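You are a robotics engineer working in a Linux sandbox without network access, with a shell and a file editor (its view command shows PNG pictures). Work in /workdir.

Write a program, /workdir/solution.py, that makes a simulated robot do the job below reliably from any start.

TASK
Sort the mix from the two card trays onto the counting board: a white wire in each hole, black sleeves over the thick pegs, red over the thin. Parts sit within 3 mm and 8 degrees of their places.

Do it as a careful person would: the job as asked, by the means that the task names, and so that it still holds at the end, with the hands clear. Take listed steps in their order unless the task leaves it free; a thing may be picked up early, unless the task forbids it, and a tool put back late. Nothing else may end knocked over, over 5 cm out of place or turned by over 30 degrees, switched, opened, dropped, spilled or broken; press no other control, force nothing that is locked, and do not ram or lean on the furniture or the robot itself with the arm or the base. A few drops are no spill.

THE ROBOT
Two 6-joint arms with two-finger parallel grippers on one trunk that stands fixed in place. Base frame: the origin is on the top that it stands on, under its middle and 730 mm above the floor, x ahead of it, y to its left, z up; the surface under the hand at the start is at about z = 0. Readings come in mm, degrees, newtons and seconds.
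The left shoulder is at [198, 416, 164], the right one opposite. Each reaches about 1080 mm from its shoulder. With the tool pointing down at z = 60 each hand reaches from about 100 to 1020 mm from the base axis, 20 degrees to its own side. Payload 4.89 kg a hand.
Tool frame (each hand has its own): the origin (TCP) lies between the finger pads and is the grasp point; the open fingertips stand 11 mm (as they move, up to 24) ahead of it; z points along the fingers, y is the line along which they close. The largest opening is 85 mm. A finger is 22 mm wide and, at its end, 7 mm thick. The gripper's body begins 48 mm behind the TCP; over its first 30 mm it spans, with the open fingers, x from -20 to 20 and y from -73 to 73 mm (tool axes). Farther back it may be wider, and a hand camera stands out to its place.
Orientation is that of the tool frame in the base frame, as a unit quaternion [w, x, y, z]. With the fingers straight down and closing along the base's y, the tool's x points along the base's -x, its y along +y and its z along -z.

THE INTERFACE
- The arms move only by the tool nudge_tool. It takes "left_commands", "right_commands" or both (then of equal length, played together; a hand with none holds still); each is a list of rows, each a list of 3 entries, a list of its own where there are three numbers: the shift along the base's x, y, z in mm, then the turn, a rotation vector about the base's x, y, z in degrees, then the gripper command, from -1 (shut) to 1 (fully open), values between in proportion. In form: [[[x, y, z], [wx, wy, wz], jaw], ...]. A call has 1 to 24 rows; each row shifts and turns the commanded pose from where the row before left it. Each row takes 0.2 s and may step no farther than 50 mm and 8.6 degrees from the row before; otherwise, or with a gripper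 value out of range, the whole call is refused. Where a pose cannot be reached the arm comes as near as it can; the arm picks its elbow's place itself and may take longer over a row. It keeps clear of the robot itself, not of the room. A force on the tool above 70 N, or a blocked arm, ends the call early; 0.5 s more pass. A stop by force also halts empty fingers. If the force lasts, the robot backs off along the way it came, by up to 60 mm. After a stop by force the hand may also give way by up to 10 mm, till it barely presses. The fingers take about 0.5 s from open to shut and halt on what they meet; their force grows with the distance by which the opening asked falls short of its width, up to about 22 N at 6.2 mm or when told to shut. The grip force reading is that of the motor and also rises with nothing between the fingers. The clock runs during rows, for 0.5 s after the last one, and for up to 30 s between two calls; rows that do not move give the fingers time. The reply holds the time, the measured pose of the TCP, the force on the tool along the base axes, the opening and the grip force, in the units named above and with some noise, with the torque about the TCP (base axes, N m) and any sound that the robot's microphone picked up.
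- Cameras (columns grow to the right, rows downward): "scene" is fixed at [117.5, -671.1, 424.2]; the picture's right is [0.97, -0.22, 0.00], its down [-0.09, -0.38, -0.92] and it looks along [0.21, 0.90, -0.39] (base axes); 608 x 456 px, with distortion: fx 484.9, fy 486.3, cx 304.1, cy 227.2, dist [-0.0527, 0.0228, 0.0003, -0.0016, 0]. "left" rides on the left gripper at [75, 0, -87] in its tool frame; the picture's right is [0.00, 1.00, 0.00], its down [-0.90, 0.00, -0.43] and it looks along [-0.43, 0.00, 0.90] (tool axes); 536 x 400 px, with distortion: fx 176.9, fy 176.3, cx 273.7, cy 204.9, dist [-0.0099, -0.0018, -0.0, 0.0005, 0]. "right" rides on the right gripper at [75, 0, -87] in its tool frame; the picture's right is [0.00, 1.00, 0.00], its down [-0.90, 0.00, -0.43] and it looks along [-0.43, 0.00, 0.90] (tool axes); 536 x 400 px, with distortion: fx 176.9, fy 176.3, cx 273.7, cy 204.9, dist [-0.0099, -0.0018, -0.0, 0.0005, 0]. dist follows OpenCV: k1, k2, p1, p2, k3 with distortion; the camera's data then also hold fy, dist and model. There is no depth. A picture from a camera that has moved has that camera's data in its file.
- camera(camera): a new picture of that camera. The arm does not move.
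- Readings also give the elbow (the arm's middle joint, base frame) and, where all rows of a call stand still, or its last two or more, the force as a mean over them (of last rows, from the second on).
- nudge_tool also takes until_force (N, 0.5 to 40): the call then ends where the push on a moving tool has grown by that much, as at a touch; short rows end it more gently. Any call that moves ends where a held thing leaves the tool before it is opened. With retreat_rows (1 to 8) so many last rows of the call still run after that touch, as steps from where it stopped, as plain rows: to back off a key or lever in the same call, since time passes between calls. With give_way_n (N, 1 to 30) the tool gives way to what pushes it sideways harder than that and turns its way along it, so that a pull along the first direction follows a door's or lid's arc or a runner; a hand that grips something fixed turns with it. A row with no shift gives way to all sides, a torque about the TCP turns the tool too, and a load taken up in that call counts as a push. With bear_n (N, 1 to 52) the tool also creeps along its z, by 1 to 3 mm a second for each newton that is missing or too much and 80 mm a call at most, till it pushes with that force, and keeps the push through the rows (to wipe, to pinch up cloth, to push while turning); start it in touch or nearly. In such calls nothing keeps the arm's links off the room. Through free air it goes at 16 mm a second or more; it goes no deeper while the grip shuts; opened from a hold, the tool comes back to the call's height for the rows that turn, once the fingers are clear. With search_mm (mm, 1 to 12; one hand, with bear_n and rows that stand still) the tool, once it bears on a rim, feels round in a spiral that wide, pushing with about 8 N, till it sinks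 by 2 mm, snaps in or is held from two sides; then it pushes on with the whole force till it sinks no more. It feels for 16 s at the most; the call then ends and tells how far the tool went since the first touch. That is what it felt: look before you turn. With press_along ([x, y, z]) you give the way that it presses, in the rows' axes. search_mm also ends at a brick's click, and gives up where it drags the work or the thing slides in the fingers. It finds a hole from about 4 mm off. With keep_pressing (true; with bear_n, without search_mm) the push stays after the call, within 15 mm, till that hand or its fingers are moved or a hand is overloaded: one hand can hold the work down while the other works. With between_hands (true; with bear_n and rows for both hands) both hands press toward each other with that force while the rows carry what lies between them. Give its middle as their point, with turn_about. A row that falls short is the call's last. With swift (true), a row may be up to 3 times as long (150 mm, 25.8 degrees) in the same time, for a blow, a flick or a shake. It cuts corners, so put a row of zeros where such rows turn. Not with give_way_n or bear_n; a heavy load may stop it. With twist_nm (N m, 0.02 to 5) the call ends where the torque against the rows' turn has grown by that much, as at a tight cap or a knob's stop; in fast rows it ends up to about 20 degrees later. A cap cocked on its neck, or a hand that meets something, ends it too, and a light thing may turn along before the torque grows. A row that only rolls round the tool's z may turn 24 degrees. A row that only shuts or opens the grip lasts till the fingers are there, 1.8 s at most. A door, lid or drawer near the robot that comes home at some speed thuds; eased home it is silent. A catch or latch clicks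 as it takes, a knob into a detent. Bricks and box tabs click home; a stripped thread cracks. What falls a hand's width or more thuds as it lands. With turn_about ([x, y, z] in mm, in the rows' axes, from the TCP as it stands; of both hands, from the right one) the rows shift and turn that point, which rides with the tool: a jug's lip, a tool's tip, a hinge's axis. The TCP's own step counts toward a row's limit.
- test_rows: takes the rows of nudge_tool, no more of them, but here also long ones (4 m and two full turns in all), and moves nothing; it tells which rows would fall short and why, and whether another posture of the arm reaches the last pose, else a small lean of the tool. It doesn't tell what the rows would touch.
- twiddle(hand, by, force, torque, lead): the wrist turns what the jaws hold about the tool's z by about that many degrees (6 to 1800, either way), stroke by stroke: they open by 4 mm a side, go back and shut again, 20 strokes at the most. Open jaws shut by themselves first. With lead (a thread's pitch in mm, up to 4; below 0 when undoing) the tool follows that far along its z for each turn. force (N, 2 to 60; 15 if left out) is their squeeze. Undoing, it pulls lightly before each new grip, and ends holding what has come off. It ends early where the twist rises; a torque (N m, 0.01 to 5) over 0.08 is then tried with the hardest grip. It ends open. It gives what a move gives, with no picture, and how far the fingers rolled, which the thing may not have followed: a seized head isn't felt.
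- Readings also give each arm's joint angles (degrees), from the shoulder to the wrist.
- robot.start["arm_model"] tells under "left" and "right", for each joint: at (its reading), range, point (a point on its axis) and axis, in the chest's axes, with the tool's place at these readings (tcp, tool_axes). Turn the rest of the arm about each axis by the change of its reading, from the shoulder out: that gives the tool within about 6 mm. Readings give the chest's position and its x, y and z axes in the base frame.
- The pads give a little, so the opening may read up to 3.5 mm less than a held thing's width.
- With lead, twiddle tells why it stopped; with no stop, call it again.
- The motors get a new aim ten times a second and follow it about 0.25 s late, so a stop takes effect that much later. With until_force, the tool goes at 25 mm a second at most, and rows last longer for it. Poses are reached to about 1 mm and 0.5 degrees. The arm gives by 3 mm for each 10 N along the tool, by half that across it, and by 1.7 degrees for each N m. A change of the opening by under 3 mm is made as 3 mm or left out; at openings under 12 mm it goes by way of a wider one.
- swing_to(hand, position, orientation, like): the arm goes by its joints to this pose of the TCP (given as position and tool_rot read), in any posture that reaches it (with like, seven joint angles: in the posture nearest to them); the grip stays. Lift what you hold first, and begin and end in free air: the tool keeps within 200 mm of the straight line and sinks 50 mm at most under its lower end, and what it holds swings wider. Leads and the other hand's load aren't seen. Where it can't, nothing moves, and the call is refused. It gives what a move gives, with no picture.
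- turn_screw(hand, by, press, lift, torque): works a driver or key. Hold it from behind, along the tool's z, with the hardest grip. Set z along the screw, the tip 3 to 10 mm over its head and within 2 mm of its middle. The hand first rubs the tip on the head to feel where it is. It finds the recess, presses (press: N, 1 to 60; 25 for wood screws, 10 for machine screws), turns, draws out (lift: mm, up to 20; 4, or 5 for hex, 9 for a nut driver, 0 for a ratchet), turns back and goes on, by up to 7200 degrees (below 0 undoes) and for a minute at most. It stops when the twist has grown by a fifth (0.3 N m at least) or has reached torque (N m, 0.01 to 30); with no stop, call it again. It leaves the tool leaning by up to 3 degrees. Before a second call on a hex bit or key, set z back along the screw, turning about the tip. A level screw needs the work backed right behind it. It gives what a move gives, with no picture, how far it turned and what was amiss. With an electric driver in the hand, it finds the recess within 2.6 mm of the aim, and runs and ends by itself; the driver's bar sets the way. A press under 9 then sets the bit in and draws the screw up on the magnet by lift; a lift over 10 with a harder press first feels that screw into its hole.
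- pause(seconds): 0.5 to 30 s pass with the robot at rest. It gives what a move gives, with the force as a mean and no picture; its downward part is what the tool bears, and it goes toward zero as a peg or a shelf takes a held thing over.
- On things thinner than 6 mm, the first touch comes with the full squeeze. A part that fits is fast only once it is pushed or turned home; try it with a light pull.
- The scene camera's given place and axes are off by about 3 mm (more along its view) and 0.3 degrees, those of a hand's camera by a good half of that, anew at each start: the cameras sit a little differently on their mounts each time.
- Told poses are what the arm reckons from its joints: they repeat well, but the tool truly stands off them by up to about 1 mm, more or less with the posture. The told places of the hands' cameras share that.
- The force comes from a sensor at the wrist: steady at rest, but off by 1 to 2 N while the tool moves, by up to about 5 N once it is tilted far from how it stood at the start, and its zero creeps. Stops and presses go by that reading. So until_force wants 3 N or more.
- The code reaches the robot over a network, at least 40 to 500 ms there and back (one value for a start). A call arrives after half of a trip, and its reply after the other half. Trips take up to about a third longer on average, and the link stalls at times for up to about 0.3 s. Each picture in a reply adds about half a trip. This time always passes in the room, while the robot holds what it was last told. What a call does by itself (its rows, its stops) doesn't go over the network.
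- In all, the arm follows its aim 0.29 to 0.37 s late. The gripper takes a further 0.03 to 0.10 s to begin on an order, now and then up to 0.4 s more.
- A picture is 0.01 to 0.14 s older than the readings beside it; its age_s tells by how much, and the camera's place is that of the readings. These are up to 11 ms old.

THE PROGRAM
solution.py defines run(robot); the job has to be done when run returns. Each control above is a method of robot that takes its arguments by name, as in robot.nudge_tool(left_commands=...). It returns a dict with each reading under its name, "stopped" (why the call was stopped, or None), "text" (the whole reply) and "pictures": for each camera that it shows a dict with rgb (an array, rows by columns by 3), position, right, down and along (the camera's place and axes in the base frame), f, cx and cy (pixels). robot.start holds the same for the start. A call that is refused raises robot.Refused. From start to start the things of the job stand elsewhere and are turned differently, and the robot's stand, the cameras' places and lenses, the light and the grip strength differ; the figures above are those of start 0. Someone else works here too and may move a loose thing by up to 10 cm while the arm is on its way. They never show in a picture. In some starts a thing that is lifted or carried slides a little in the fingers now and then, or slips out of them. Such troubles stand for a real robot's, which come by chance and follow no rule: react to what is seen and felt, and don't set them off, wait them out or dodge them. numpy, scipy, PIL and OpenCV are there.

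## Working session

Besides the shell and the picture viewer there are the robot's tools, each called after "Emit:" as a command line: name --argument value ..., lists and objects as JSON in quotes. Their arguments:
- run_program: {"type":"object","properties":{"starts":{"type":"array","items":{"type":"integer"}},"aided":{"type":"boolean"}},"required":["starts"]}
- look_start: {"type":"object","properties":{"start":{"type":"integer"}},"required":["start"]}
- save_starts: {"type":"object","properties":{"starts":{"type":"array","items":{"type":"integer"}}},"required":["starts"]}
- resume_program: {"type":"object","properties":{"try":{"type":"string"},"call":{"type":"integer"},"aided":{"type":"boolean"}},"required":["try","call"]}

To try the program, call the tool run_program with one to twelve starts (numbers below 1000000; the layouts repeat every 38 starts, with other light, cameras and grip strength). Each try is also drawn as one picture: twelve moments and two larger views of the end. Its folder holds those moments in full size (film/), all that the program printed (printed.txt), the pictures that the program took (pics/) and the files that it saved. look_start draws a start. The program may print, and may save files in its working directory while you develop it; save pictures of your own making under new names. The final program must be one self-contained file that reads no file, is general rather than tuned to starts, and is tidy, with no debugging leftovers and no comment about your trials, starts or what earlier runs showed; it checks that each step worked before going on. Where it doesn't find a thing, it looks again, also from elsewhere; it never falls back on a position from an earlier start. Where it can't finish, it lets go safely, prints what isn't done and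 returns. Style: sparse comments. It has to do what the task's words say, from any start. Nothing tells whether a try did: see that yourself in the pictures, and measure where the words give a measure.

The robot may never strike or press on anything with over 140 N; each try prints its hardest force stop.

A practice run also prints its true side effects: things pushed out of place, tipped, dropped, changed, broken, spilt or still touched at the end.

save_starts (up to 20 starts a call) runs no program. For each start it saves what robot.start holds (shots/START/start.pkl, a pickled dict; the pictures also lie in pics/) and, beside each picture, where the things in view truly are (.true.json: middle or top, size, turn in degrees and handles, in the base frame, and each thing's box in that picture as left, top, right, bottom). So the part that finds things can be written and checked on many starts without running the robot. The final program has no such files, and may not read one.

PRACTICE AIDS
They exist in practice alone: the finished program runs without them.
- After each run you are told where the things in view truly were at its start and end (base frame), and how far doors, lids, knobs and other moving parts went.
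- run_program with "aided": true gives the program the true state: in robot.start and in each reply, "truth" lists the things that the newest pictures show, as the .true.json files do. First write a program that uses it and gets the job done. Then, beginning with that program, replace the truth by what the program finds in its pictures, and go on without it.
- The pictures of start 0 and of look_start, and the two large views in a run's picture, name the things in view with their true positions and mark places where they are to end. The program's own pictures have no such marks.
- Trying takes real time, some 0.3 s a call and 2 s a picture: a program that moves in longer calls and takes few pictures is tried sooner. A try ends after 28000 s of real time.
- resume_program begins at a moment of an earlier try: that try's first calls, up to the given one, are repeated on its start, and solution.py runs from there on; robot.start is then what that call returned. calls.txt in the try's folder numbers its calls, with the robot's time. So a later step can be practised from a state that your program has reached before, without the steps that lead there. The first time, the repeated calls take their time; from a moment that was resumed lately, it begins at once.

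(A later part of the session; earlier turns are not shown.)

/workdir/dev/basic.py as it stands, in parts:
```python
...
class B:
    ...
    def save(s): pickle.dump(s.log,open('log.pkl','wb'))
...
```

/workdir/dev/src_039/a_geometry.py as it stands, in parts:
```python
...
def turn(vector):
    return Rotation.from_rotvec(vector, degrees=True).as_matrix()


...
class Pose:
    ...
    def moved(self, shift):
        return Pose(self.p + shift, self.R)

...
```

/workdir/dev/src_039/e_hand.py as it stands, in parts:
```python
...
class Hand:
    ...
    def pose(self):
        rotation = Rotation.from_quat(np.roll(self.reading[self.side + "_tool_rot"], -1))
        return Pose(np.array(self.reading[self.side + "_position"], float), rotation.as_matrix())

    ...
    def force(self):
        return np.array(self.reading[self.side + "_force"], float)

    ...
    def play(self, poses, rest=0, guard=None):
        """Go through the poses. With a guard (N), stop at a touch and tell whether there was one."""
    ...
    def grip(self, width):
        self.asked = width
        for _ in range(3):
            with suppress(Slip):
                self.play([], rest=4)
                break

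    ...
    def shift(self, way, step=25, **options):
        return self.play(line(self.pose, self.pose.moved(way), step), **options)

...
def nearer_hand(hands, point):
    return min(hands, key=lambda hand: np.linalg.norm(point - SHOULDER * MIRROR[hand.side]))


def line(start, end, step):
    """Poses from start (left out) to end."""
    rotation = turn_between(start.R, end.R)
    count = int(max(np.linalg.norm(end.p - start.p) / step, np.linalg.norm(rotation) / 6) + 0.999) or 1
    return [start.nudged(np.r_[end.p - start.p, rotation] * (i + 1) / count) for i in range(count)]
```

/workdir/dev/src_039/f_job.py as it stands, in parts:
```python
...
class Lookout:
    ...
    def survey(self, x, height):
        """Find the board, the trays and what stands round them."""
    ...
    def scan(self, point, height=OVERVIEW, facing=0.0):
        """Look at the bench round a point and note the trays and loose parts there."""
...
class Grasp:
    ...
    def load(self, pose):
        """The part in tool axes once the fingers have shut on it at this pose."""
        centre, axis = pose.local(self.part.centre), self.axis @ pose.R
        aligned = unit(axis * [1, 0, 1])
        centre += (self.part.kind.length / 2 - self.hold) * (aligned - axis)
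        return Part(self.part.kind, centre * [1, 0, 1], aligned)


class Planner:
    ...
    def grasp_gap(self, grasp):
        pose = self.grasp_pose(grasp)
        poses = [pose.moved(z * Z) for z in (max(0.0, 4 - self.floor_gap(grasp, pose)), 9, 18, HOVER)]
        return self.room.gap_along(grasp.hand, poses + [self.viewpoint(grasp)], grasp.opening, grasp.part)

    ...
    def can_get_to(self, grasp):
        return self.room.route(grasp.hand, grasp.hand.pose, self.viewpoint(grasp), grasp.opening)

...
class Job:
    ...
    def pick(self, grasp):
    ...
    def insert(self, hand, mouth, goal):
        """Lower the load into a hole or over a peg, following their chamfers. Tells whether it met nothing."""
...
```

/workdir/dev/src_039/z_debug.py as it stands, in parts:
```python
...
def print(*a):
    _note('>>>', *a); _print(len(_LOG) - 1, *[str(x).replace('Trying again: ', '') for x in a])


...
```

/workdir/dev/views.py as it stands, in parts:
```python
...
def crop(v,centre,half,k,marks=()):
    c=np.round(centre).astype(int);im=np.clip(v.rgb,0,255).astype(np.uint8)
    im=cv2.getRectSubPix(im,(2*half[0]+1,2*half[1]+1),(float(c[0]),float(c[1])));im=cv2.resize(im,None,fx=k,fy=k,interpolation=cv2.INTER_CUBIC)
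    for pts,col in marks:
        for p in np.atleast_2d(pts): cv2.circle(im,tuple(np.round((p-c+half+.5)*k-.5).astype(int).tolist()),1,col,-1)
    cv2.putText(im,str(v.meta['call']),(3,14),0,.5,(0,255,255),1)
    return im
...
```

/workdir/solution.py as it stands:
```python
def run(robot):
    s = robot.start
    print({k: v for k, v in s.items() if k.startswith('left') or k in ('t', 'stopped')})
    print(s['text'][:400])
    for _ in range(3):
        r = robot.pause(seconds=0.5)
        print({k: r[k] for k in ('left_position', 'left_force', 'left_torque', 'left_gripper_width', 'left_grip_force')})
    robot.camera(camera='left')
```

Emit:
resume_program --try "039_start45941" --call 331

```text
start 45941: the program ran to its end; ended at 649 s after 4 calls; force stops 1, the hardest at 70 N; side effects: none; picture: runs/040_start45941/film.png
truly, at the start (base frame, mm): white wire offcut middle [357.0, 585.0, 13.0], turned 169.0 degrees; black rubber sleeve middle [421.0, 573.0, 10.0], turned -172.0 degrees; red plastic sleeve middle [409.0, 510.0, 8.0], turned -172.0 degrees; white wire offcut middle [340.0, 523.0, 13.0], turned -14.0 degrees; black rubber sleeve middle [392.0, 444.0, 10.0], turned -172.0 degrees; black rubber sleeve middle [285.0, 571.0, 10.0], turned -172.0 degrees; white wire offcut middle [329.0, 458.0, 13.0], turned 168.0 degrees; red plastic sleeve middle [267.0, 495.0, 8.0], turned -172.0 degrees; red plastic sleeve middle [282.0, -94.0, 8.0], turned 23.0 degrees; white wire offcut middle [348.0, -93.0, 13.0], turned 23.0 degrees; black rubber sleeve middle [416.0, -111.0, 10.0], turned 23.0 degrees; black rubber sleeve middle [286.0, -161.0, 10.0], turned 23.0 degrees; white wire offcut middle [355.0, -159.0, 13.0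], turned -177.0 degrees; red plastic sleeve middle [422.0, -189.0, 8.0], turned 23.0 degrees; white wire offcut middle [356.0, -221.0, 13.0], turned 5.0 degrees; black rubber sleeve middle [291.0, -229.0, 10.0], turned 23.0 degrees
truly, at the end (base frame, mm): 
{'stopped': 'stopped in row 1 (left hand): the force on the tool passed its limit at 70 N (the readings are from after the stop); the commanded pose is now the measured one', 't': 645.8, 'left_position': [415.2, 512.7, 36.9], 'left_tool_rot': [0.084, 0.882, 0.432, -0.168], 'left_force': [1.5, -0.4, 6.4], 'left_mean force': [-0.19, -2.15, 4.26], 'left_torque': [0.32, -0.06, -0.04], 'left_gripper_width': 0.0, 'left_grip_force': 29.7, 'left_joint angles': [-39.5, 8.0, 0.0, 129.1, 116.0, 85.2, -168.3], 'left_elbow': [109.9, 452.0, 585.0], "left joints allow a turn about the tool's z of": [0.0, -340.0]}
t: 645.8
left_position: [415.2, 512.7, 36.9]
left_tool_rot: [0.084, 0.882, 0.432, -0.168]
left_force: [1.5, -0.4, 6.4]
left_mean force: [-0.19, -2.15, 4.26]
left_torque: [0.32, -0.06, -0.04]
left_gripper_width: 0.0
left_grip_force: 29.7
left_joint angles: [-39.5, 8.0, 0.0, 129.1, 116.0, 85.2, -168.3]
left_elbow: [109.9, 452.0, 585.0]
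right_position: [290.8, -250.0, 420.3]
right_tool_rot: [0.002, 0
{'left_position': [414.3, 512.1, 37.7], 'left_force': [-0.6, -1.5, 1.1], 'left_torque': [0.24, -0.08, -0.01], 'left_gripper_width': 0.0, 'left_grip_force': 29.6}
{'left_position': [414.3, 512.1, 37.7], 'left_force': [0.0, -1.6, 1.0], 'left_torque': [0.24, -0.01, -0.04], 'left_gripper_width': 0.0, 'left_grip_force': 29.3}
{'left_position': [414.3, 512.1, 37.7], 'left_force': [-0.1, -1.4, 1.2], 'left_torque': [0.22, -0.03, -0.02], 'left_gripper_width': 0.0, 'left_grip_force': 29.7}
```

Emit:
resume_program --try "039_start45941" --call 332

```text
start 45941: the program ran to its end; ended at 650 s after 4 calls; force stops 1, the hardest at 70 N; side effects: none; picture: runs/041_start45941/film.png
truly, at the start (base frame, mm): white wire offcut middle [357.0, 585.0, 13.0], turned 169.0 degrees; black rubber sleeve middle [421.0, 573.0, 10.0], turned -172.0 degrees; red plastic sleeve middle [409.0, 510.0, 8.0], turned -172.0 degrees; white wire offcut middle [340.0, 523.0, 13.0], turned -14.0 degrees; black rubber sleeve middle [392.0, 444.0, 10.0], turned -172.0 degrees; black rubber sleeve middle [285.0, 571.0, 10.0], turned -172.0 degrees; white wire offcut middle [329.0, 458.0, 13.0], turned 168.0 degrees; red plastic sleeve middle [267.0, 495.0, 8.0], turned -172.0 degrees; red plastic sleeve middle [282.0, -94.0, 8.0], turned 23.0 degrees; white wire offcut middle [348.0, -93.0, 13.0], turned 23.0 degrees; black rubber sleeve middle [416.0, -111.0, 10.0], turned 23.0 degrees; black rubber sleeve middle [286.0, -161.0, 10.0], turned 23.0 degrees; white wire offcut middle [355.0, -159.0, 13.0], turned -177.0 degrees; red plastic sleeve middle [422.0, -189.0, 8.0], turned 23.0 degrees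; white wire offcut middle [356.0, -221.0, 13.0], turned 5.0 degrees; black rubber sleeve middle [291.0, -229.0, 10.0], turned 23.0 degrees
truly, at the end (base frame, mm): 
{'stopped': 'stopped in row 2 (left hand): the held thing left the tool; the commanded pose is now the measured one', 't': 646.7, 'left_position': [414.6, 512.1, 48.1], 'left_tool_rot': [0.085, 0.882, 0.431, -0.169], 'left_force': [0.2, -1.1, 1.2], 'left_torque': [0.18, 0.03, -0.04], 'left_gripper_width': 0.0, 'left_grip_force': 29.7, 'left_joint angles': [-39.5, 6.6, 0.0, 128.4, 113.7, 85.2, -168.3], 'left_elbow': [101.9, 446.0, 585.9], "left joints allow a turn about the tool's z of": [0.0, -340.0]}
t: 646.7
left_position: [414.6, 512.1, 48.1]
left_tool_rot: [0.085, 0.882, 0.431, -0.169]
left_force: [0.2, -1.1, 1.2]
left_torque: [0.18, 0.03, -0.04]
left_gripper_width: 0.0
left_grip_force: 29.7
left_joint angles: [-39.5, 6.6, 0.0, 128.4, 113.7, 85.2, -168.3]
left_elbow: [101.9, 446.0, 585.9]
right_position: [290.7, -249.9, 420.3]
right_tool_rot: [0.002, 0.003, 1.0, 0.0]
right_force: [0.2, 0.3,
{'left_position': [414.5, 512.0, 48.2], 'left_force': [-0.2, -1.5, 1.0], 'left_torque': [0.22, -0.01, -0.03], 'left_gripper_width': 0.0, 'left_grip_force': 30.0}
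{'left_position': [414.5, 512.0, 48.2], 'left_force': [0.0, -1.3, 0.9], 'left_torque': [0.2, 0.01, -0.04], 'left_gripper_width': 0.0, 'left_grip_force': 29.8}
{'left_position': [414.5, 512.0, 48.2], 'left_force': [-0.1, -1.4, 0.7], 'left_torque': [0.2, 0.01, -0.03], 'left_gripper_width': 0.0, 'left_grip_force': 29.2}
```

Emit:
resume_program --try "039_start45941" --call 330

```text
start 45941: the program ran to its end; ended at 647 s after 4 calls; force stops 0; side effects: none; picture: runs/042_start45941/film.png
truly, at the start (base frame, mm): white wire offcut middle [357.0, 585.0, 13.0], turned 169.0 degrees; black rubber sleeve middle [421.0, 573.0, 10.0], turned -172.0 degrees; red plastic sleeve middle [409.0, 510.0, 8.0], turned -172.0 degrees; white wire offcut middle [340.0, 523.0, 13.0], turned -14.0 degrees; black rubber sleeve middle [392.0, 444.0, 10.0], turned -172.0 degrees; black rubber sleeve middle [285.0, 571.0, 10.0], turned -172.0 degrees; white wire offcut middle [329.0, 458.0, 13.0], turned 168.0 degrees; red plastic sleeve middle [267.0, 495.0, 8.0], turned -172.0 degrees; red plastic sleeve middle [282.0, -94.0, 8.0], turned 23.0 degrees; white wire offcut middle [348.0, -93.0, 13.0], turned 23.0 degrees; black rubber sleeve middle [416.0, -111.0, 10.0], turned 23.0 degrees; black rubber sleeve middle [286.0, -161.0, 10.0], turned 23.0 degrees; white wire offcut middle [355.0, -159.0, 13.0], turned -177.0 degrees; red plastic sleeve middle [422.0, -189.0, 8.0], turned 23.0 degrees; white wire offcut middle [356.0, -221.0, 13.0], turned 5.0 degrees; black rubber sleeve middle [291.0, -229.0, 10.0], turned 23.0 degrees
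truly, at the end (base frame, mm): 
{'stopped': None, 't': 644.1, 'left_position': [414.0, 511.9, 31.4], 'left_tool_rot': [0.085, 0.882, 0.431, -0.17], 'left_force': [0.2, -1.8, 1.3], 'left_torque': [0.27, 0.02, -0.06], 'left_gripper_width': 16.3, 'left_grip_force': 0.0, 'left_joint angles': [-39.5, 8.7, 0.0, 129.4, 116.7, 85.2, -168.3], 'left_elbow': [113.9, 456.0, 583.9], "left joints allow a turn about the tool's z of": [0.0, -340.0]}
t: 644.1
left_position: [414.0, 511.9, 31.4]
left_tool_rot: [0.085, 0.882, 0.431, -0.17]
left_force: [0.2, -1.8, 1.3]
left_torque: [0.27, 0.02, -0.06]
left_gripper_width: 16.3
left_grip_force: 0.0
left_joint angles: [-39.5, 8.7, 0.0, 129.4, 116.7, 85.2, -168.3]
left_elbow: [113.9, 456.0, 583.9]
right_position: [290.7, -250.0, 420.2]
right_tool_rot: [0.002, 0.003, 1.0, 0.0]
right_force: [0.2, -0.1,
{'left_position': [414.0, 511.9, 31.4], 'left_force': [0.5, -1.7, 1.6], 'left_torque': [0.27, 0.05, -0.06], 'left_gripper_width': 16.3, 'left_grip_force': 0.1}
{'left_position': [414.0, 511.9, 31.4], 'left_force': [0.3, -1.8, 1.6], 'left_torque': [0.29, 0.02, -0.06], 'left_gripper_width': 16.3, 'left_grip_force': 0.0}
{'left_position': [414.0, 511.9, 31.4], 'left_force': [0.0, -1.6, 1.3], 'left_torque': [0.25, -0.01, -0.04], 'left_gripper_width': 16.3, 'left_grip_force': 0.1}
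```

```bash
cd /workdir; ls runs/042_start45941/pics | tail -4; ls runs/040_start45941/pics | tail -4; python3 - <<'EOF'
from PIL import Image, ImageDraw
import numpy as np, glob
t=[]
for r in ['042','040','041']:
    f=sorted(glob.glob(f'runs/{r}_start45941/pics/*left.png'))[-1]
    im=Image.open(f).convert('RGB').crop((235,200,315,290)).resize((560,630),Image.LANCZOS)
    ImageDraw.Draw(im).text((5,5),f,fill=(0,0,255)); t.append(np.array(im))
Image.fromarray(np.hstack(t[:3])).save('dev/l1.png')
EOF
grep -l "PICK" runs/*/notes.txt | wc -l; grep -h "missed the red" runs/0[2-3]*/printed.txt | wc -l; grep -l "missed the red" runs/0[2-3]*/printed.txt; grep -h "PICK . red" runs/03[456]*/notes.txt | head -20
```

```text
380_left.json
380_left.png
381_left.json
381_left.png
134
1
runs/038_start30534/printed.txt
[308 632s] PICK l red s [257. 536.   8.] az -77 lean 34 hold 5 w 7.5/34.6 error=-0.14 along 0.0 side 0.0
[330 682s] PICK l red s [400. 530.   8.] az -160 lean 34 hold 5 w 7.5/34.5 error=-0.05 along 0.0 side 0.0
[350 723s] PICK r red s [278. -58.   8.] az -103 lean 34 hold 5 w 7.5/35.3 error=0.65 along 0.0 side 0.0
[373 770s] PICK r red s [ 423. -145.    8.] az 148 lean 34 hold 5 w 7.5/34.9 error=0.55 along 0.0 side 0.0
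[319 658s] PICK l red s [277. 456.   8.] az 159 lean 34 hold 5 w 7.6/38.4 error=0.46 along 0.0 side 0.0
[341 701s] PICK l red s [363. 569.   8.] az -96 lean 34 hold 5 w 7.6/39.1 error=0.16 along 0.0 side 0.0
[363 745s] PICK r red s [ 304. -130.    8.] az -86 lean 34 hold 5 w 7.6/38.6 error=-0.02 along 0.0 side 0.0
[382 782s] PICK r red s [ 469. -169.    8.] az -16 lean 34 hold 5 w 7.6/38.8 error=0.25 along 0.0 side 0.0
[323 642s] PICK l red s [256. 435.   8.] az 139 lean 34 hold 5 w 7.5/43.0 error=0.06 along 0.0 side 0.0
[344 687s] PICK l red s [375. 510.   8.] az -116 lean 34 hold 5 w 7.5/42.6 error=-0.02 along 0.0 side 0.0
[366 730s] PICK r red s [240.  -5.   8.] az 57 lean 34 hold 5 w 7.5/43.2 error=0.14 along 0.0 side 0.0
[388 774s] PICK r red s [ 347. -135.    8.] az 127 lean 34 hold 5 w 7.5/42.5 error=0.04 along 0.0 side 0.0
[344 724s] PICK l red s [410. 520.   8.] az -165 lean 34 hold 5 w 7.6/29.7 error=0.06 along 0.0 side 0.0
[369 780s] PICK l red s [269. 539.   8.] az -82 lean 34 hold 5 w 7.6/29.9 error=0.06 along 0.0 side 0.0
[393 829s] PICK r red s [ 427. -166.    8.] az -57 lean 34 hold 5 w 7.6/29.6 error=0.46 along 0.0 side 0.0
[413 870s] PICK r red s [328. -31.   8.] az 54 lean 34 hold 5 w 7.6/30.0 error=0.15 along 0.0 side 0.0
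[299 588s] PICK l red s [377. 548.   8.] az -102 lean 34 hold 5 w 7.6/44.1 error=0.15 along 0.0 side 0.0
[321 636s] PICK l red s [281. 443.   8.] az 153 lean 34 hold 5 w 7.6/43.8 error=-0.15 along 0.0 side 0.0
[342 677s] PICK r red s [275. -40.   8.] az 61 lean 34 hold 5 w 7.6/43.8 error=0.27 along 0.0 side 0.0
[364 722s] PICK r red s [ 392. -162.    8.] az 131 lean 34 hold 5 w 7.6/43.9 error=0.23 along 0.0 side 0.0
```

View /workdir/dev/l1.png

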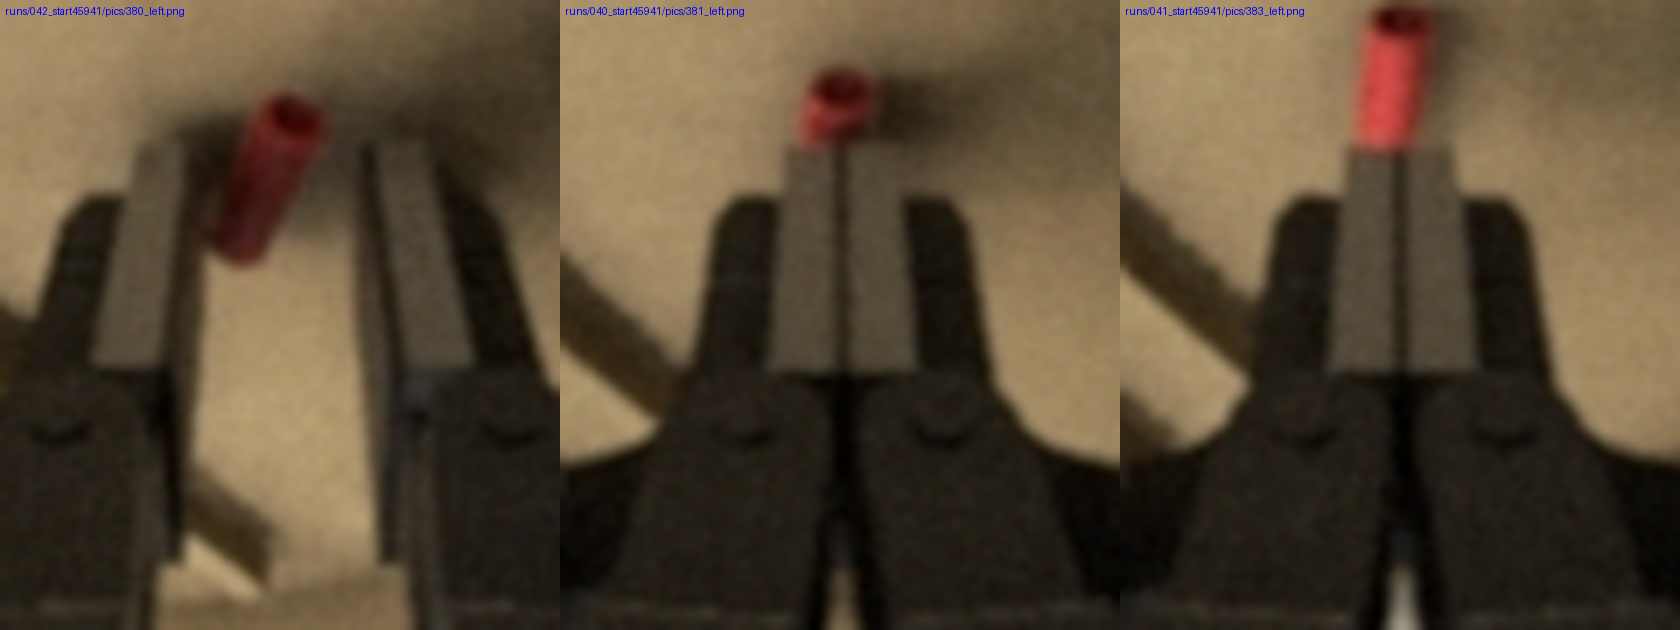

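```bash
cd /workdir; sed -n 62,104p src/z_debug.py | cut -c1-220; cat > dev/t41.py <<'EOF'
import sys; sys.path.insert(0,'/workdir/dev')
import pickle, glob, re, numpy as np
from scipy.spatial.transform import Rotation
rows=[]
for d in sorted(glob.glob('/workdir/runs/0[23]*')):
    if int(d.split('/')[-1][:3])<27: continue
    try: L,V=pickle.load(open(d+'/log.pkl','rb'))
    except Exception as e: continue
    for v in V:
        if v['fn']!='pick' or 'part' not in v: continue
        print(v['part']); sys.exit()
EOF
python3 dev/t41.py
```

```text
    for k in ('slot', 'part'):
        x = f.f_locals.get(k)
        if isinstance(x, Part): keep[k] = (x.kind.name, x.centre.copy(), x.axis.copy())
        if isinstance(x, Slot): keep[k] = (x.kind.name, x.y)
    b = self.room.board
    _VIEWS.append(dict(call=len(_LOG) - 1, side=self.side, fn=f.f_code.co_name, line=f.f_lineno, tool=(self.pose.p, self.pose.R), mount=(self.mount.p, self.mount.R),
                       balance=self.balance, width=self.width, board=(b.p, b.R), trays=[(t.p, t.R) for t in self.room.trays], filled=[s.filled for s in self.room.slots], card=self.room.card and (self.room.card[0].p, self
    return v
Hand.look = _look2


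def _truth(near):
    T = _JOB[0].hands[0].robot.truth
    if not T: return None
    t = min(T, key=lambda t: np.linalg.norm(np.array(t['centre']) - near))
    return np.array(t['centre'], float), t['tilt']


def _traced(name, report):
    cls = Job if hasattr(Job, name) else Lookout; fn = getattr(cls, name); code = fn.__code__
    def wrapped(self, *a, **k):
        box = {}
        def prof(frame, event, arg):
            if event == 'call' and frame.f_code is code and 'f' not in box: box['f'] = frame; _sys.setprofile(None)
        _sys.setprofile(prof)
        try: return fn(self, *a, **k)
        finally:
            _sys.setprofile(None)
            try: report(dict(box['f'].f_locals))
            except Exception as e: _note(name, 'report failed', repr(e))
    setattr(cls, name, wrapped)


def _r(l, *keys):
    return ' '.join(f'{k}={np.round(l[k], 2) if not isinstance(l[k], (bool, str, type(None))) else l[k]}' for k in keys if k in l)


def _pick(l):
    g = l['grasp']; h = g.hand; t = _truth(g.part.centre); d = t[0] - g.part.centre if t else 0 * Z
    _note('PICK', h.side[0], g.part.kind.name[:5], g.part.centre.round(), f'az {g.azimuth:.0f} lean {g.lean} hold {g.hold} w {h.width}/{h.reading[h.side + "_grip_force"]}', _r(l, 'explained', 'error'), f'along {d @ g.axi


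def _check(l):
('white wire', array([310.38437167, 415.77854462,  13.2       ]), array([0.96041137, 0.27858573, 0.        ]))
```

```bash
cd /workdir; cat > dev/t41.py <<'EOF'
import sys; sys.path.insert(0,'/workdir/dev')
import pickle, glob, re, numpy as np
from scipy.spatial.transform import Rotation
rows=[]
for d in sorted(glob.glob('/workdir/runs/0[23]*')):
    if int(d.split('/')[-1][:3])<25: continue
    try: L,V=pickle.load(open(d+'/log.pkl','rb'))
    except Exception as e: continue
    for v in V:
        if v['fn']!='pick' or 'part' not in v or not v['part'][0].startswith(sys.argv[1]): continue
        h=v['side']; y=v['tool'][1][:,1]; ax=v['part'][2]
        tw=np.degrees(np.arcsin(abs(y@ax)))
        g=[]
        for i in range(v['call']+1,min(v['call']+22,len(L))):
            n,kw,o,st=L[i]
            if not st or st[0][0]!='pick': break
            if n=='nudge_tool':
                r=kw[h+'_commands']
                if all(np.abs(x[0]).sum()==0 for x in r) and len(r)==4 and r[0][2]<-0.7:
                    p=L[i-1][2]
                    g.append((round(o[h+'_force'][2]-p[h+'_force'][2],1),o[h+'_gripper_width'],round(o[h+'_position'][2]-p[h+'_position'][2],1),o[h+'_grip_force']))
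        if g: rows.append((tw,d.split('/')[-1],v['call'],g))
print(len(rows))
for lo,hi in((0,4),(4,11),(11,30)):
    s=[r for r in rows if lo<=r[0]<hi]; f=np.array([r[3][0][0] for r in s])
    print(lo,hi,len(s),'regrips',sum(len(r[3])>1 for r in s),'force pct',np.percentile(f,[5,50,90,99,100]).round(1))
for r in sorted(rows,key=lambda r:-r[3][0][0])[:25]: print(round(r[0]),*r[1:])
EOF
python3 dev/t41.py red
```

```text
395
0 4 326 regrips 5 force pct [-0.4  0.   0.3  1.   3.1]
4 11 35 regrips 19 force pct [-0.1  0.8  2.8  4.8  4.9]
11 30 34 regrips 19 force pct [-0.4  0.9  3.2  6.6  8. ]
15 030_start9102 957 [(8.0, 7.2, 1.7, 39.2), (0.0, 7.2, 0.0, 39.5)]
8 035_start23076 326 [(4.9, 7.1, 1.5, 34.6), (1.3, 6.8, 0.5, 34.1)]
8 035_start23158 348 [(4.7, 7.3, 1.6, 25.9), (1.4, 6.6, 0.3, 25.7)]
8 027_start4181 370 [(3.7, 7.6, 1.3, 33.1), (-0.2, 7.3, 0.0, 32.3)]
15 037_start9201 350 [(3.7, 7.2, 0.9, 30.4), (-0.1, 7.6, 0.0, 30.7)]
15 027_start5324 354 [(3.3, 7.2, 1.9, 44.4), (-0.1, 7.6, 0.0, 44.1)]
15 034_start19336 387 [(3.3, 7.5, 1.0, 41.8), (-0.3, 7.5, 0.0, 41.6)]
0 025_start15 471 [(3.1, 7.6, 1.4, 28.9), (-0.1, 7.3, -0.1, 28.3)]
15 030_start9101 668 [(3.1, 7.5, 1.7, 37.9), (0.6, 7.5, 0.0, 38.3)]
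8 027_start4562 356 [(2.9, 7.2, 1.1, 27.2), (0.1, 7.5, -0.1, 27.3)]
15 029_start11763 310 [(2.9, 7.6, 0.5, 39.1), (-0.3, 7.2, 0.0, 39.0)]
8 027_start5324 419 [(2.6, 7.2, 0.8, 44.1), (-0.1, 7.6, 0.0, 43.7)]
15 027_start5705 339 [(2.4, 7.7, 0.9, 30.4), (0.1, 7.7, 0.0, 31.0)]
15 030_start9103 689 [(2.4, 7.7, 0.3, 22.6), (-0.1, 7.7, -0.1, 22.6)]
15 026_start272 403 [(2.3, 7.7, 0.5, 24.7), (0.0, 7.7, -0.1, 25.1)]
8 037_start9200 370 [(2.3, 7.2, 0.4, 22.9), (-0.1, 7.5, 0.1, 22.6)]
8 030_start9103 645 [(2.2, 7.3, 0.2, 23.2), (-0.2, 7.7, 0.0, 22.7)]
15 035_start23035 357 [(2.1, 7.1, 0.4, 42.0), (0.8, 7.1, 0.5, 42.1)]
8 027_start4181 347 [(1.8, 7.6, 0.4, 33.4), (0.3, 7.3, -0.1, 32.8)]
0 034_start19297 319 [(1.6, 7.5, 0.5, 30.7), (0.1, 7.5, 0.0, 30.6)]
8 034_start19386 351 [(1.5, 7.7, 0.4, 33.7), (0.4, 7.7, 0.0, 33.8)]
8 036_start26711 321 [(1.5, 7.2, 0.2, 20.8), (0.4, 7.6, 0.0, 21.2)]
15 029_start11646 322 [(1.3, 7.6, 0.2, 35.4), (0.2, 7.6, 0.0, 35.9)]
8 035_start22844 334 [(1.3, 7.2, 0.3, 25.3), (0.2, 7.6, 0.5, 25.7)]
8 030_start9103 723 [(1.2, 7.7, 0.1, 23.2), (-0.2, 7.3, 0.0, 22.9)]
```

```bash
cd /workdir; cat > dev/probe_red.py <<'EOF'


VARIANTS = __VARIANTS__


def run(robot):
    np.set_printoptions(precision=1, suppress=True)
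    reading = dict(robot.start)
    if 'left' not in robot.start.get('pictures', {}):
        robot.start['pictures'] = robot.camera(camera='left')['pictures']
    hand = Hand(robot, reading, None, 'left')
    hand.asked = 16
    base = hand.pose
    corner = base(PAD_CORNERS[0])
    def go(angle):
        R = turn(angle * Z)
        goal = Pose(corner + R @ (base.p - corner), R @ base.R)
        hand.play(line(hand.pose.moved(0 * Z), goal.moved(1.5 * Z), 5) + [goal], rest=2)
    last = 0
    for steps, angles in VARIANTS:
        out = []
        for angle in angles:
            go(angle)
            f, z = hand.force[2], hand.pose.p[2]
            r = []
            try:
                for w in steps:
                    hand.grip(w)
                    if w < 12: r.append(f'{hand.force[2] - f:.1f}/{hand.width}/{hand.grip_force:.0f}')
            except Setback as e:
                r.append('STOP')
            out.append(f'{angle - last:+d}:' + '>'.join(r))
            last = angle
            hand.grip(16)
        print(steps, '  '.join(out))
EOF
mk(){ cat src/[a-y]_*.py > solution.py; sed "s/__VARIANTS__/$1/" dev/probe_red.py >> solution.py; }
mk "[(s, [0,-15,0,-15,0,-15,0,-8,0,-15]) for s in ((7.0,0),(8.0,0),(6.0,0),(7.0,16,0),(0,))]"
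```

```text
(no output)
```

Emit:
resume_program --try "039_start45941" --call 330

```text
start 45941: the program crashed; ended at 653 s after 6 calls; force stops 0; side effects: none; picture: runs/043_start45941/film.png
truly, at the start (base frame, mm): white wire offcut middle [357.0, 585.0, 13.0], turned 169.0 degrees; black rubber sleeve middle [421.0, 573.0, 10.0], turned -172.0 degrees; red plastic sleeve middle [409.0, 510.0, 8.0], turned -172.0 degrees; white wire offcut middle [340.0, 523.0, 13.0], turned -14.0 degrees; black rubber sleeve middle [392.0, 444.0, 10.0], turned -172.0 degrees; black rubber sleeve middle [285.0, 571.0, 10.0], turned -172.0 degrees; white wire offcut middle [329.0, 458.0, 13.0], turned 168.0 degrees; red plastic sleeve middle [267.0, 495.0, 8.0], turned -172.0 degrees; red plastic sleeve middle [282.0, -94.0, 8.0], turned 23.0 degrees; white wire offcut middle [348.0, -93.0, 13.0], turned 23.0 degrees; black rubber sleeve middle [416.0, -111.0, 10.0], turned 23.0 degrees; black rubber sleeve middle [286.0, -161.0, 10.0], turned 23.0 degrees; white wire offcut middle [355.0, -159.0, 13.0], turned -177.0 degrees; red plastic sleeve middle [422.0, -189.0, 8.0], turned 23.0 degrees; white wire offcut middle [356.0, -221.0, 13.0], turned 5.0 degrees; black rubber sleeve middle [291.0, -229.0, 10.0], turned 23.0 degrees
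truly, at the end (base frame, mm): 
Traceback (most recent call last):
  File "solution.py", line 1665, in run
    go(angle)
    ~~^^^^^^^
  File "solution.py", line 1660, in go
    hand.play(line(hand.pose.moved(0 * Z), goal.moved(1.5 * Z), 5) + [goal], rest=2)
    ~~~~~~~~~^^^^^^^^^^^^^^^^^^^^^^^^^^^^^^^^^^^^^^^^^^^^^^^^^^^^^^^^^^^^^^^^^^^^^^^
  File "solution.py", line 1002, in play
    raise Setback(f"the {self.side} hand fell short")
<run_path>.Setback: the left hand fell short
```

```bash
cd /workdir; cat > dev/mkred.sh <<'EOF'
#!/bin/sh
cd /workdir; cat src/[a-y]_*.py > solution.py; sed "s/__VARIANTS__/$1/" dev/probe_red.py >> solution.py
EOF
chmod +x dev/mkred.sh; dev/mkred.sh "[(s, [0,15,0,15,0,15,0,8,0,15]) for s in ((7.0,0),(8.0,0),(6.0,0),(7.0,16,0),(0,))]"
```

```text
(no output)
```

Emit:
resume_program --try "039_start45941" --call 330

```text
start 45941: the program ran to its end; ended at 1009 s after 201 calls; force stops 0; side effects: none; picture: runs/044_start45941/film.png
truly, at the start (base frame, mm): white wire offcut middle [357.0, 585.0, 13.0], turned 169.0 degrees; black rubber sleeve middle [421.0, 573.0, 10.0], turned -172.0 degrees; red plastic sleeve middle [409.0, 510.0, 8.0], turned -172.0 degrees; white wire offcut middle [340.0, 523.0, 13.0], turned -14.0 degrees; black rubber sleeve middle [392.0, 444.0, 10.0], turned -172.0 degrees; black rubber sleeve middle [285.0, 571.0, 10.0], turned -172.0 degrees; white wire offcut middle [329.0, 458.0, 13.0], turned 168.0 degrees; red plastic sleeve middle [267.0, 495.0, 8.0], turned -172.0 degrees; red plastic sleeve middle [282.0, -94.0, 8.0], turned 23.0 degrees; white wire offcut middle [348.0, -93.0, 13.0], turned 23.0 degrees; black rubber sleeve middle [416.0, -111.0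, 10.0], turned 23.0 degrees; black rubber sleeve middle [286.0, -161.0, 10.0], turned 23.0 degrees; white wire offcut middle [355.0, -159.0, 13.0], turned -177.0 degrees; red plastic sleeve middle [422.0, -189.0, 8.0], turned 23.0 degrees; white wire offcut middle [356.0, -221.0, 13.0], turned 5.0 degrees; black rubber sleeve middle [291.0, -229.0, 10.0], turned 23.0 degrees
truly, at the end (base frame, mm): 
(7.0, 0) +0:0.6/7.5/3>0.1/7.5/40  +15:0.0/7.1/1>-0.4/7.1/40  -15:0.5/7.5/3>0.4/7.5/39  +15:0.0/7.5/2>0.1/7.5/40  -15:0.0/7.5/2>0.0/7.5/40  +15:0.7/7.5/3>0.6/7.5/40  -15:0.4/7.5/2>0.7/7.5/40  +8:0.3/7.5/3>0.0/7.5/40  -8:-0.1/7.1/2>0.1/7.1/40  +15:0.9/6.8/0>2.8/6.5/38
(8.0, 0) -15:-0.2/8.2/0>0.7/6.5/39  +15:0.3/8.2/0>1.4/6.5/39  -15:-0.1/8.2/0>0.9/6.8/39  +15:-0.4/8.2/0>-0.5/6.8/39  -15:-0.6/8.2/0>0.2/6.8/39  +15:0.0/8.2/0>3.3/0.0/30  -15:0.2/8.2/0>1.2/0.0/32  +8:0.2/8.2/0>2.6/0.0/30  -8:0.0/8.2/0>0.1/0.0/33  +15:-0.1/8.2/0>-0.2/0.0/32
(6.0, 0) -15:-0.1/6.1/0>-0.1/0.0/32  +15:0.3/6.1/0>0.0/0.0/31  -15:-0.1/6.1/0>-0.2/0.0/32  +15:0.1/6.1/0>0.0/0.0/32  -15:0.0/6.1/0>-0.1/0.0/32  +15:-0.1/6.1/0>0.1/0.0/32  -15:-0.3/6.1/0>-0.1/0.0/32  +8:0.0/6.1/0>-0.1/0.0/32  -8:-0.2/6.1/0>0.2/0.0/31  +15:0.2/6.1/0>0.1/0.0/33
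(7.0, 16, 0) -15:-0.1/8.2/0>-0.2/0.0/32  +15:-0.2/8.2/0>-0.2/0.0/32  -15:0.4/6.1/0>0.2/0.0/32  +15:-0.4/6.1/0>0.2/0.0/32  -15:0.2/8.2/0>-0.2/0.0/32  +15:0.3/6.1/0>0.1/0.0/33  -15:0.1/6.1/0>0.0/0.0/32  +8:0.2/6.1/0>0.1/0.0/33  -8:0.1/8.2/0>0.1/0.0/32  +15:-0.5/6.1/0>-0.7/0.0/32
(0,) -15:0.1/0.0/31  +15:-0.1/0.0/32  -15:0.0/0.0/32  +15:-0.3/0.0/32  -15:-0.2/0.0/32  +15:-0.5/0.0/32  -15:-0.1/0.0/32  +8:0.0/0.0/32  -8:0.1/0.0/32  +15:-0.2/0.0/32
```

```bash
cd /workdir; python3 dev/t41.py black | head -9; python3 dev/t41.py white | head -7; grep -c "isn't in its place" runs/02[79]*/printed.txt runs/03[4-9]*/printed.txt | grep -v ':0'; grep -h -B4 ">>>.*black sleeve isn't in its place" runs/02[79]*/notes.txt runs/03[4-7]*/notes.txt | cut -c1-230 | head -30
cat > dev/probe_red2.py <<'EOF'


def run(robot):
    job = Job(robot)
    room, planner = job.room, job.planner
    job.lookout.survey(345, 400)
    rng = np.random.default_rng(1)
    stats = {}
    for n in range(36):
        reds = [p for p in room.loose if p.kind is RED]
        reds.sort(key=lambda p: p.centre[1])
        part = reds[min(n // 9, len(reds) - 1)]
        hand = nearer_hand(job.hands, part.centre)
        steps = [(7.0, 0), (6.0, 0), (7.0, 16, 0)][n % 3]
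        options = [Grasp(hand, part, s, 34, t, 5) for s in (1, -1) for t in (15, -15)]
        options = [g for g in options if planner.grasp_gap(g)[0] > 2 and planner.grasp_gap(g)[1] < 6 and planner.can_get_to(g)]
        if not options: continue
        grasp = options[rng.integers(len(options))]
        def take(kind):
            f, r = hand.force[2], []
            for w in steps:
                hand.grip(w)
                if w < 12: r.append(f'{hand.force[2] - f:.1f}/{hand.width}')
            stats.setdefault(steps, []).append('>'.join(r))
            hand.grip(16)
            return False
        hand.take = take
        try: job.pick(grasp)
        except Setback as e:
            if 'missed' not in str(e): print(steps, e)
        hand.grip(16)
        if hand.pose.p[2] < 50: hand.shift(30 * Z, step=6)
        job.lookout.scan(part.centre)
    for k, v in stats.items(): print(k, *v)
EOF
cat src/[a-y]_*.py dev/probe_red2.py > solution.py
```

```text
621
0 4 532 regrips 170 force pct [-0.5  0.   0.5  1.1  1.5]
4 11 38 regrips 14 force pct [-0.3  0.3  1.1  2.   2.1]
11 30 51 regrips 15 force pct [-0.4  0.1  1.5  2.7  2.8]
15 034_start19102 292 [(2.8, 8.8, 0.1, 10.2), (-0.1, 10.9, 0.0, 1.4)]
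15 036_start26714 279 [(2.6, 10.3, 0.1, 2.2)]
15 027_start6087 206 [(2.3, 9.3, 0.0, 6.4), (-0.2, 10.7, 0.0, 1.7)]
15 035_start22911 237 [(2.2, 8.4, -0.1, 11.3), (0.5, 10.8, 0.1, 1.7)]
8 036_start26874 207 [(2.1, 9.1, -0.1, 8.4), (0.1, 11.2, 0.0, 1.5)]
590
0 4 526 regrips 8 force pct [-0.4  0.   0.4  3.1  4.5]
4 11 44 regrips 1 force pct [-0.3  0.1  0.7  2.7  4. ]
11 30 20 regrips 4 force pct [-0.   0.7  4.1  4.6  4.7]
15 030_start9105 229 [(4.7, 0.0, 1.7, 27.2), (-4.7, 10.8, 0.3, 0.0)]
0 030_start9102 164 [(4.5, 0.0, 2.0, 32.3), (-4.6, 10.8, 0.1, 0.1)]
0 025_start24 174 [(4.2, 0.0, 1.9, 32.7), (-5.1, 10.8, 0.2, 0.1)]
runs/027_start8015/printed.txt:1
runs/034_start19258/printed.txt:1
runs/038_start30853/printed.txt:1
runs/039_start45784/printed.txt:1
runs/039_start45823/printed.txt:1
[299 655s]     load gauge [ 1.02  0.33 -0.15 -0.5 ] lean 41
[305 666s]     ins 0  depth 8.7/9.0 end [-0.34  0.08]
[306 666s]     load gauge [1.06 0.32 0.05 2.6 ] lean 27
[306 666s]   PLACE azimuth=-40 miss=[-0.88  6.65 -9.46] y -21.0 board [ 0.67 -0.54 -0.64] 
[306 666s] >>> Trying again: the black sleeve isn't in its place.
--
[246 460s]     load gauge [ 1.32  0.32 -0.1  -0.2 ] lean 35
[250 468s]     ins 0  depth 10.0/9.0 end [ 0.03 -0.01]
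[251 468s]     load gauge [1.36 0.39 0.2  2.75] lean 20
[251 468s]   PLACE azimuth=30 miss=[ -6.02  -3.53 -11.09] y 21.0 board [ 0.06 -1.18 -0.17] 
[251 468s] >>> Trying again: the black sleeve isn't in its place.
```

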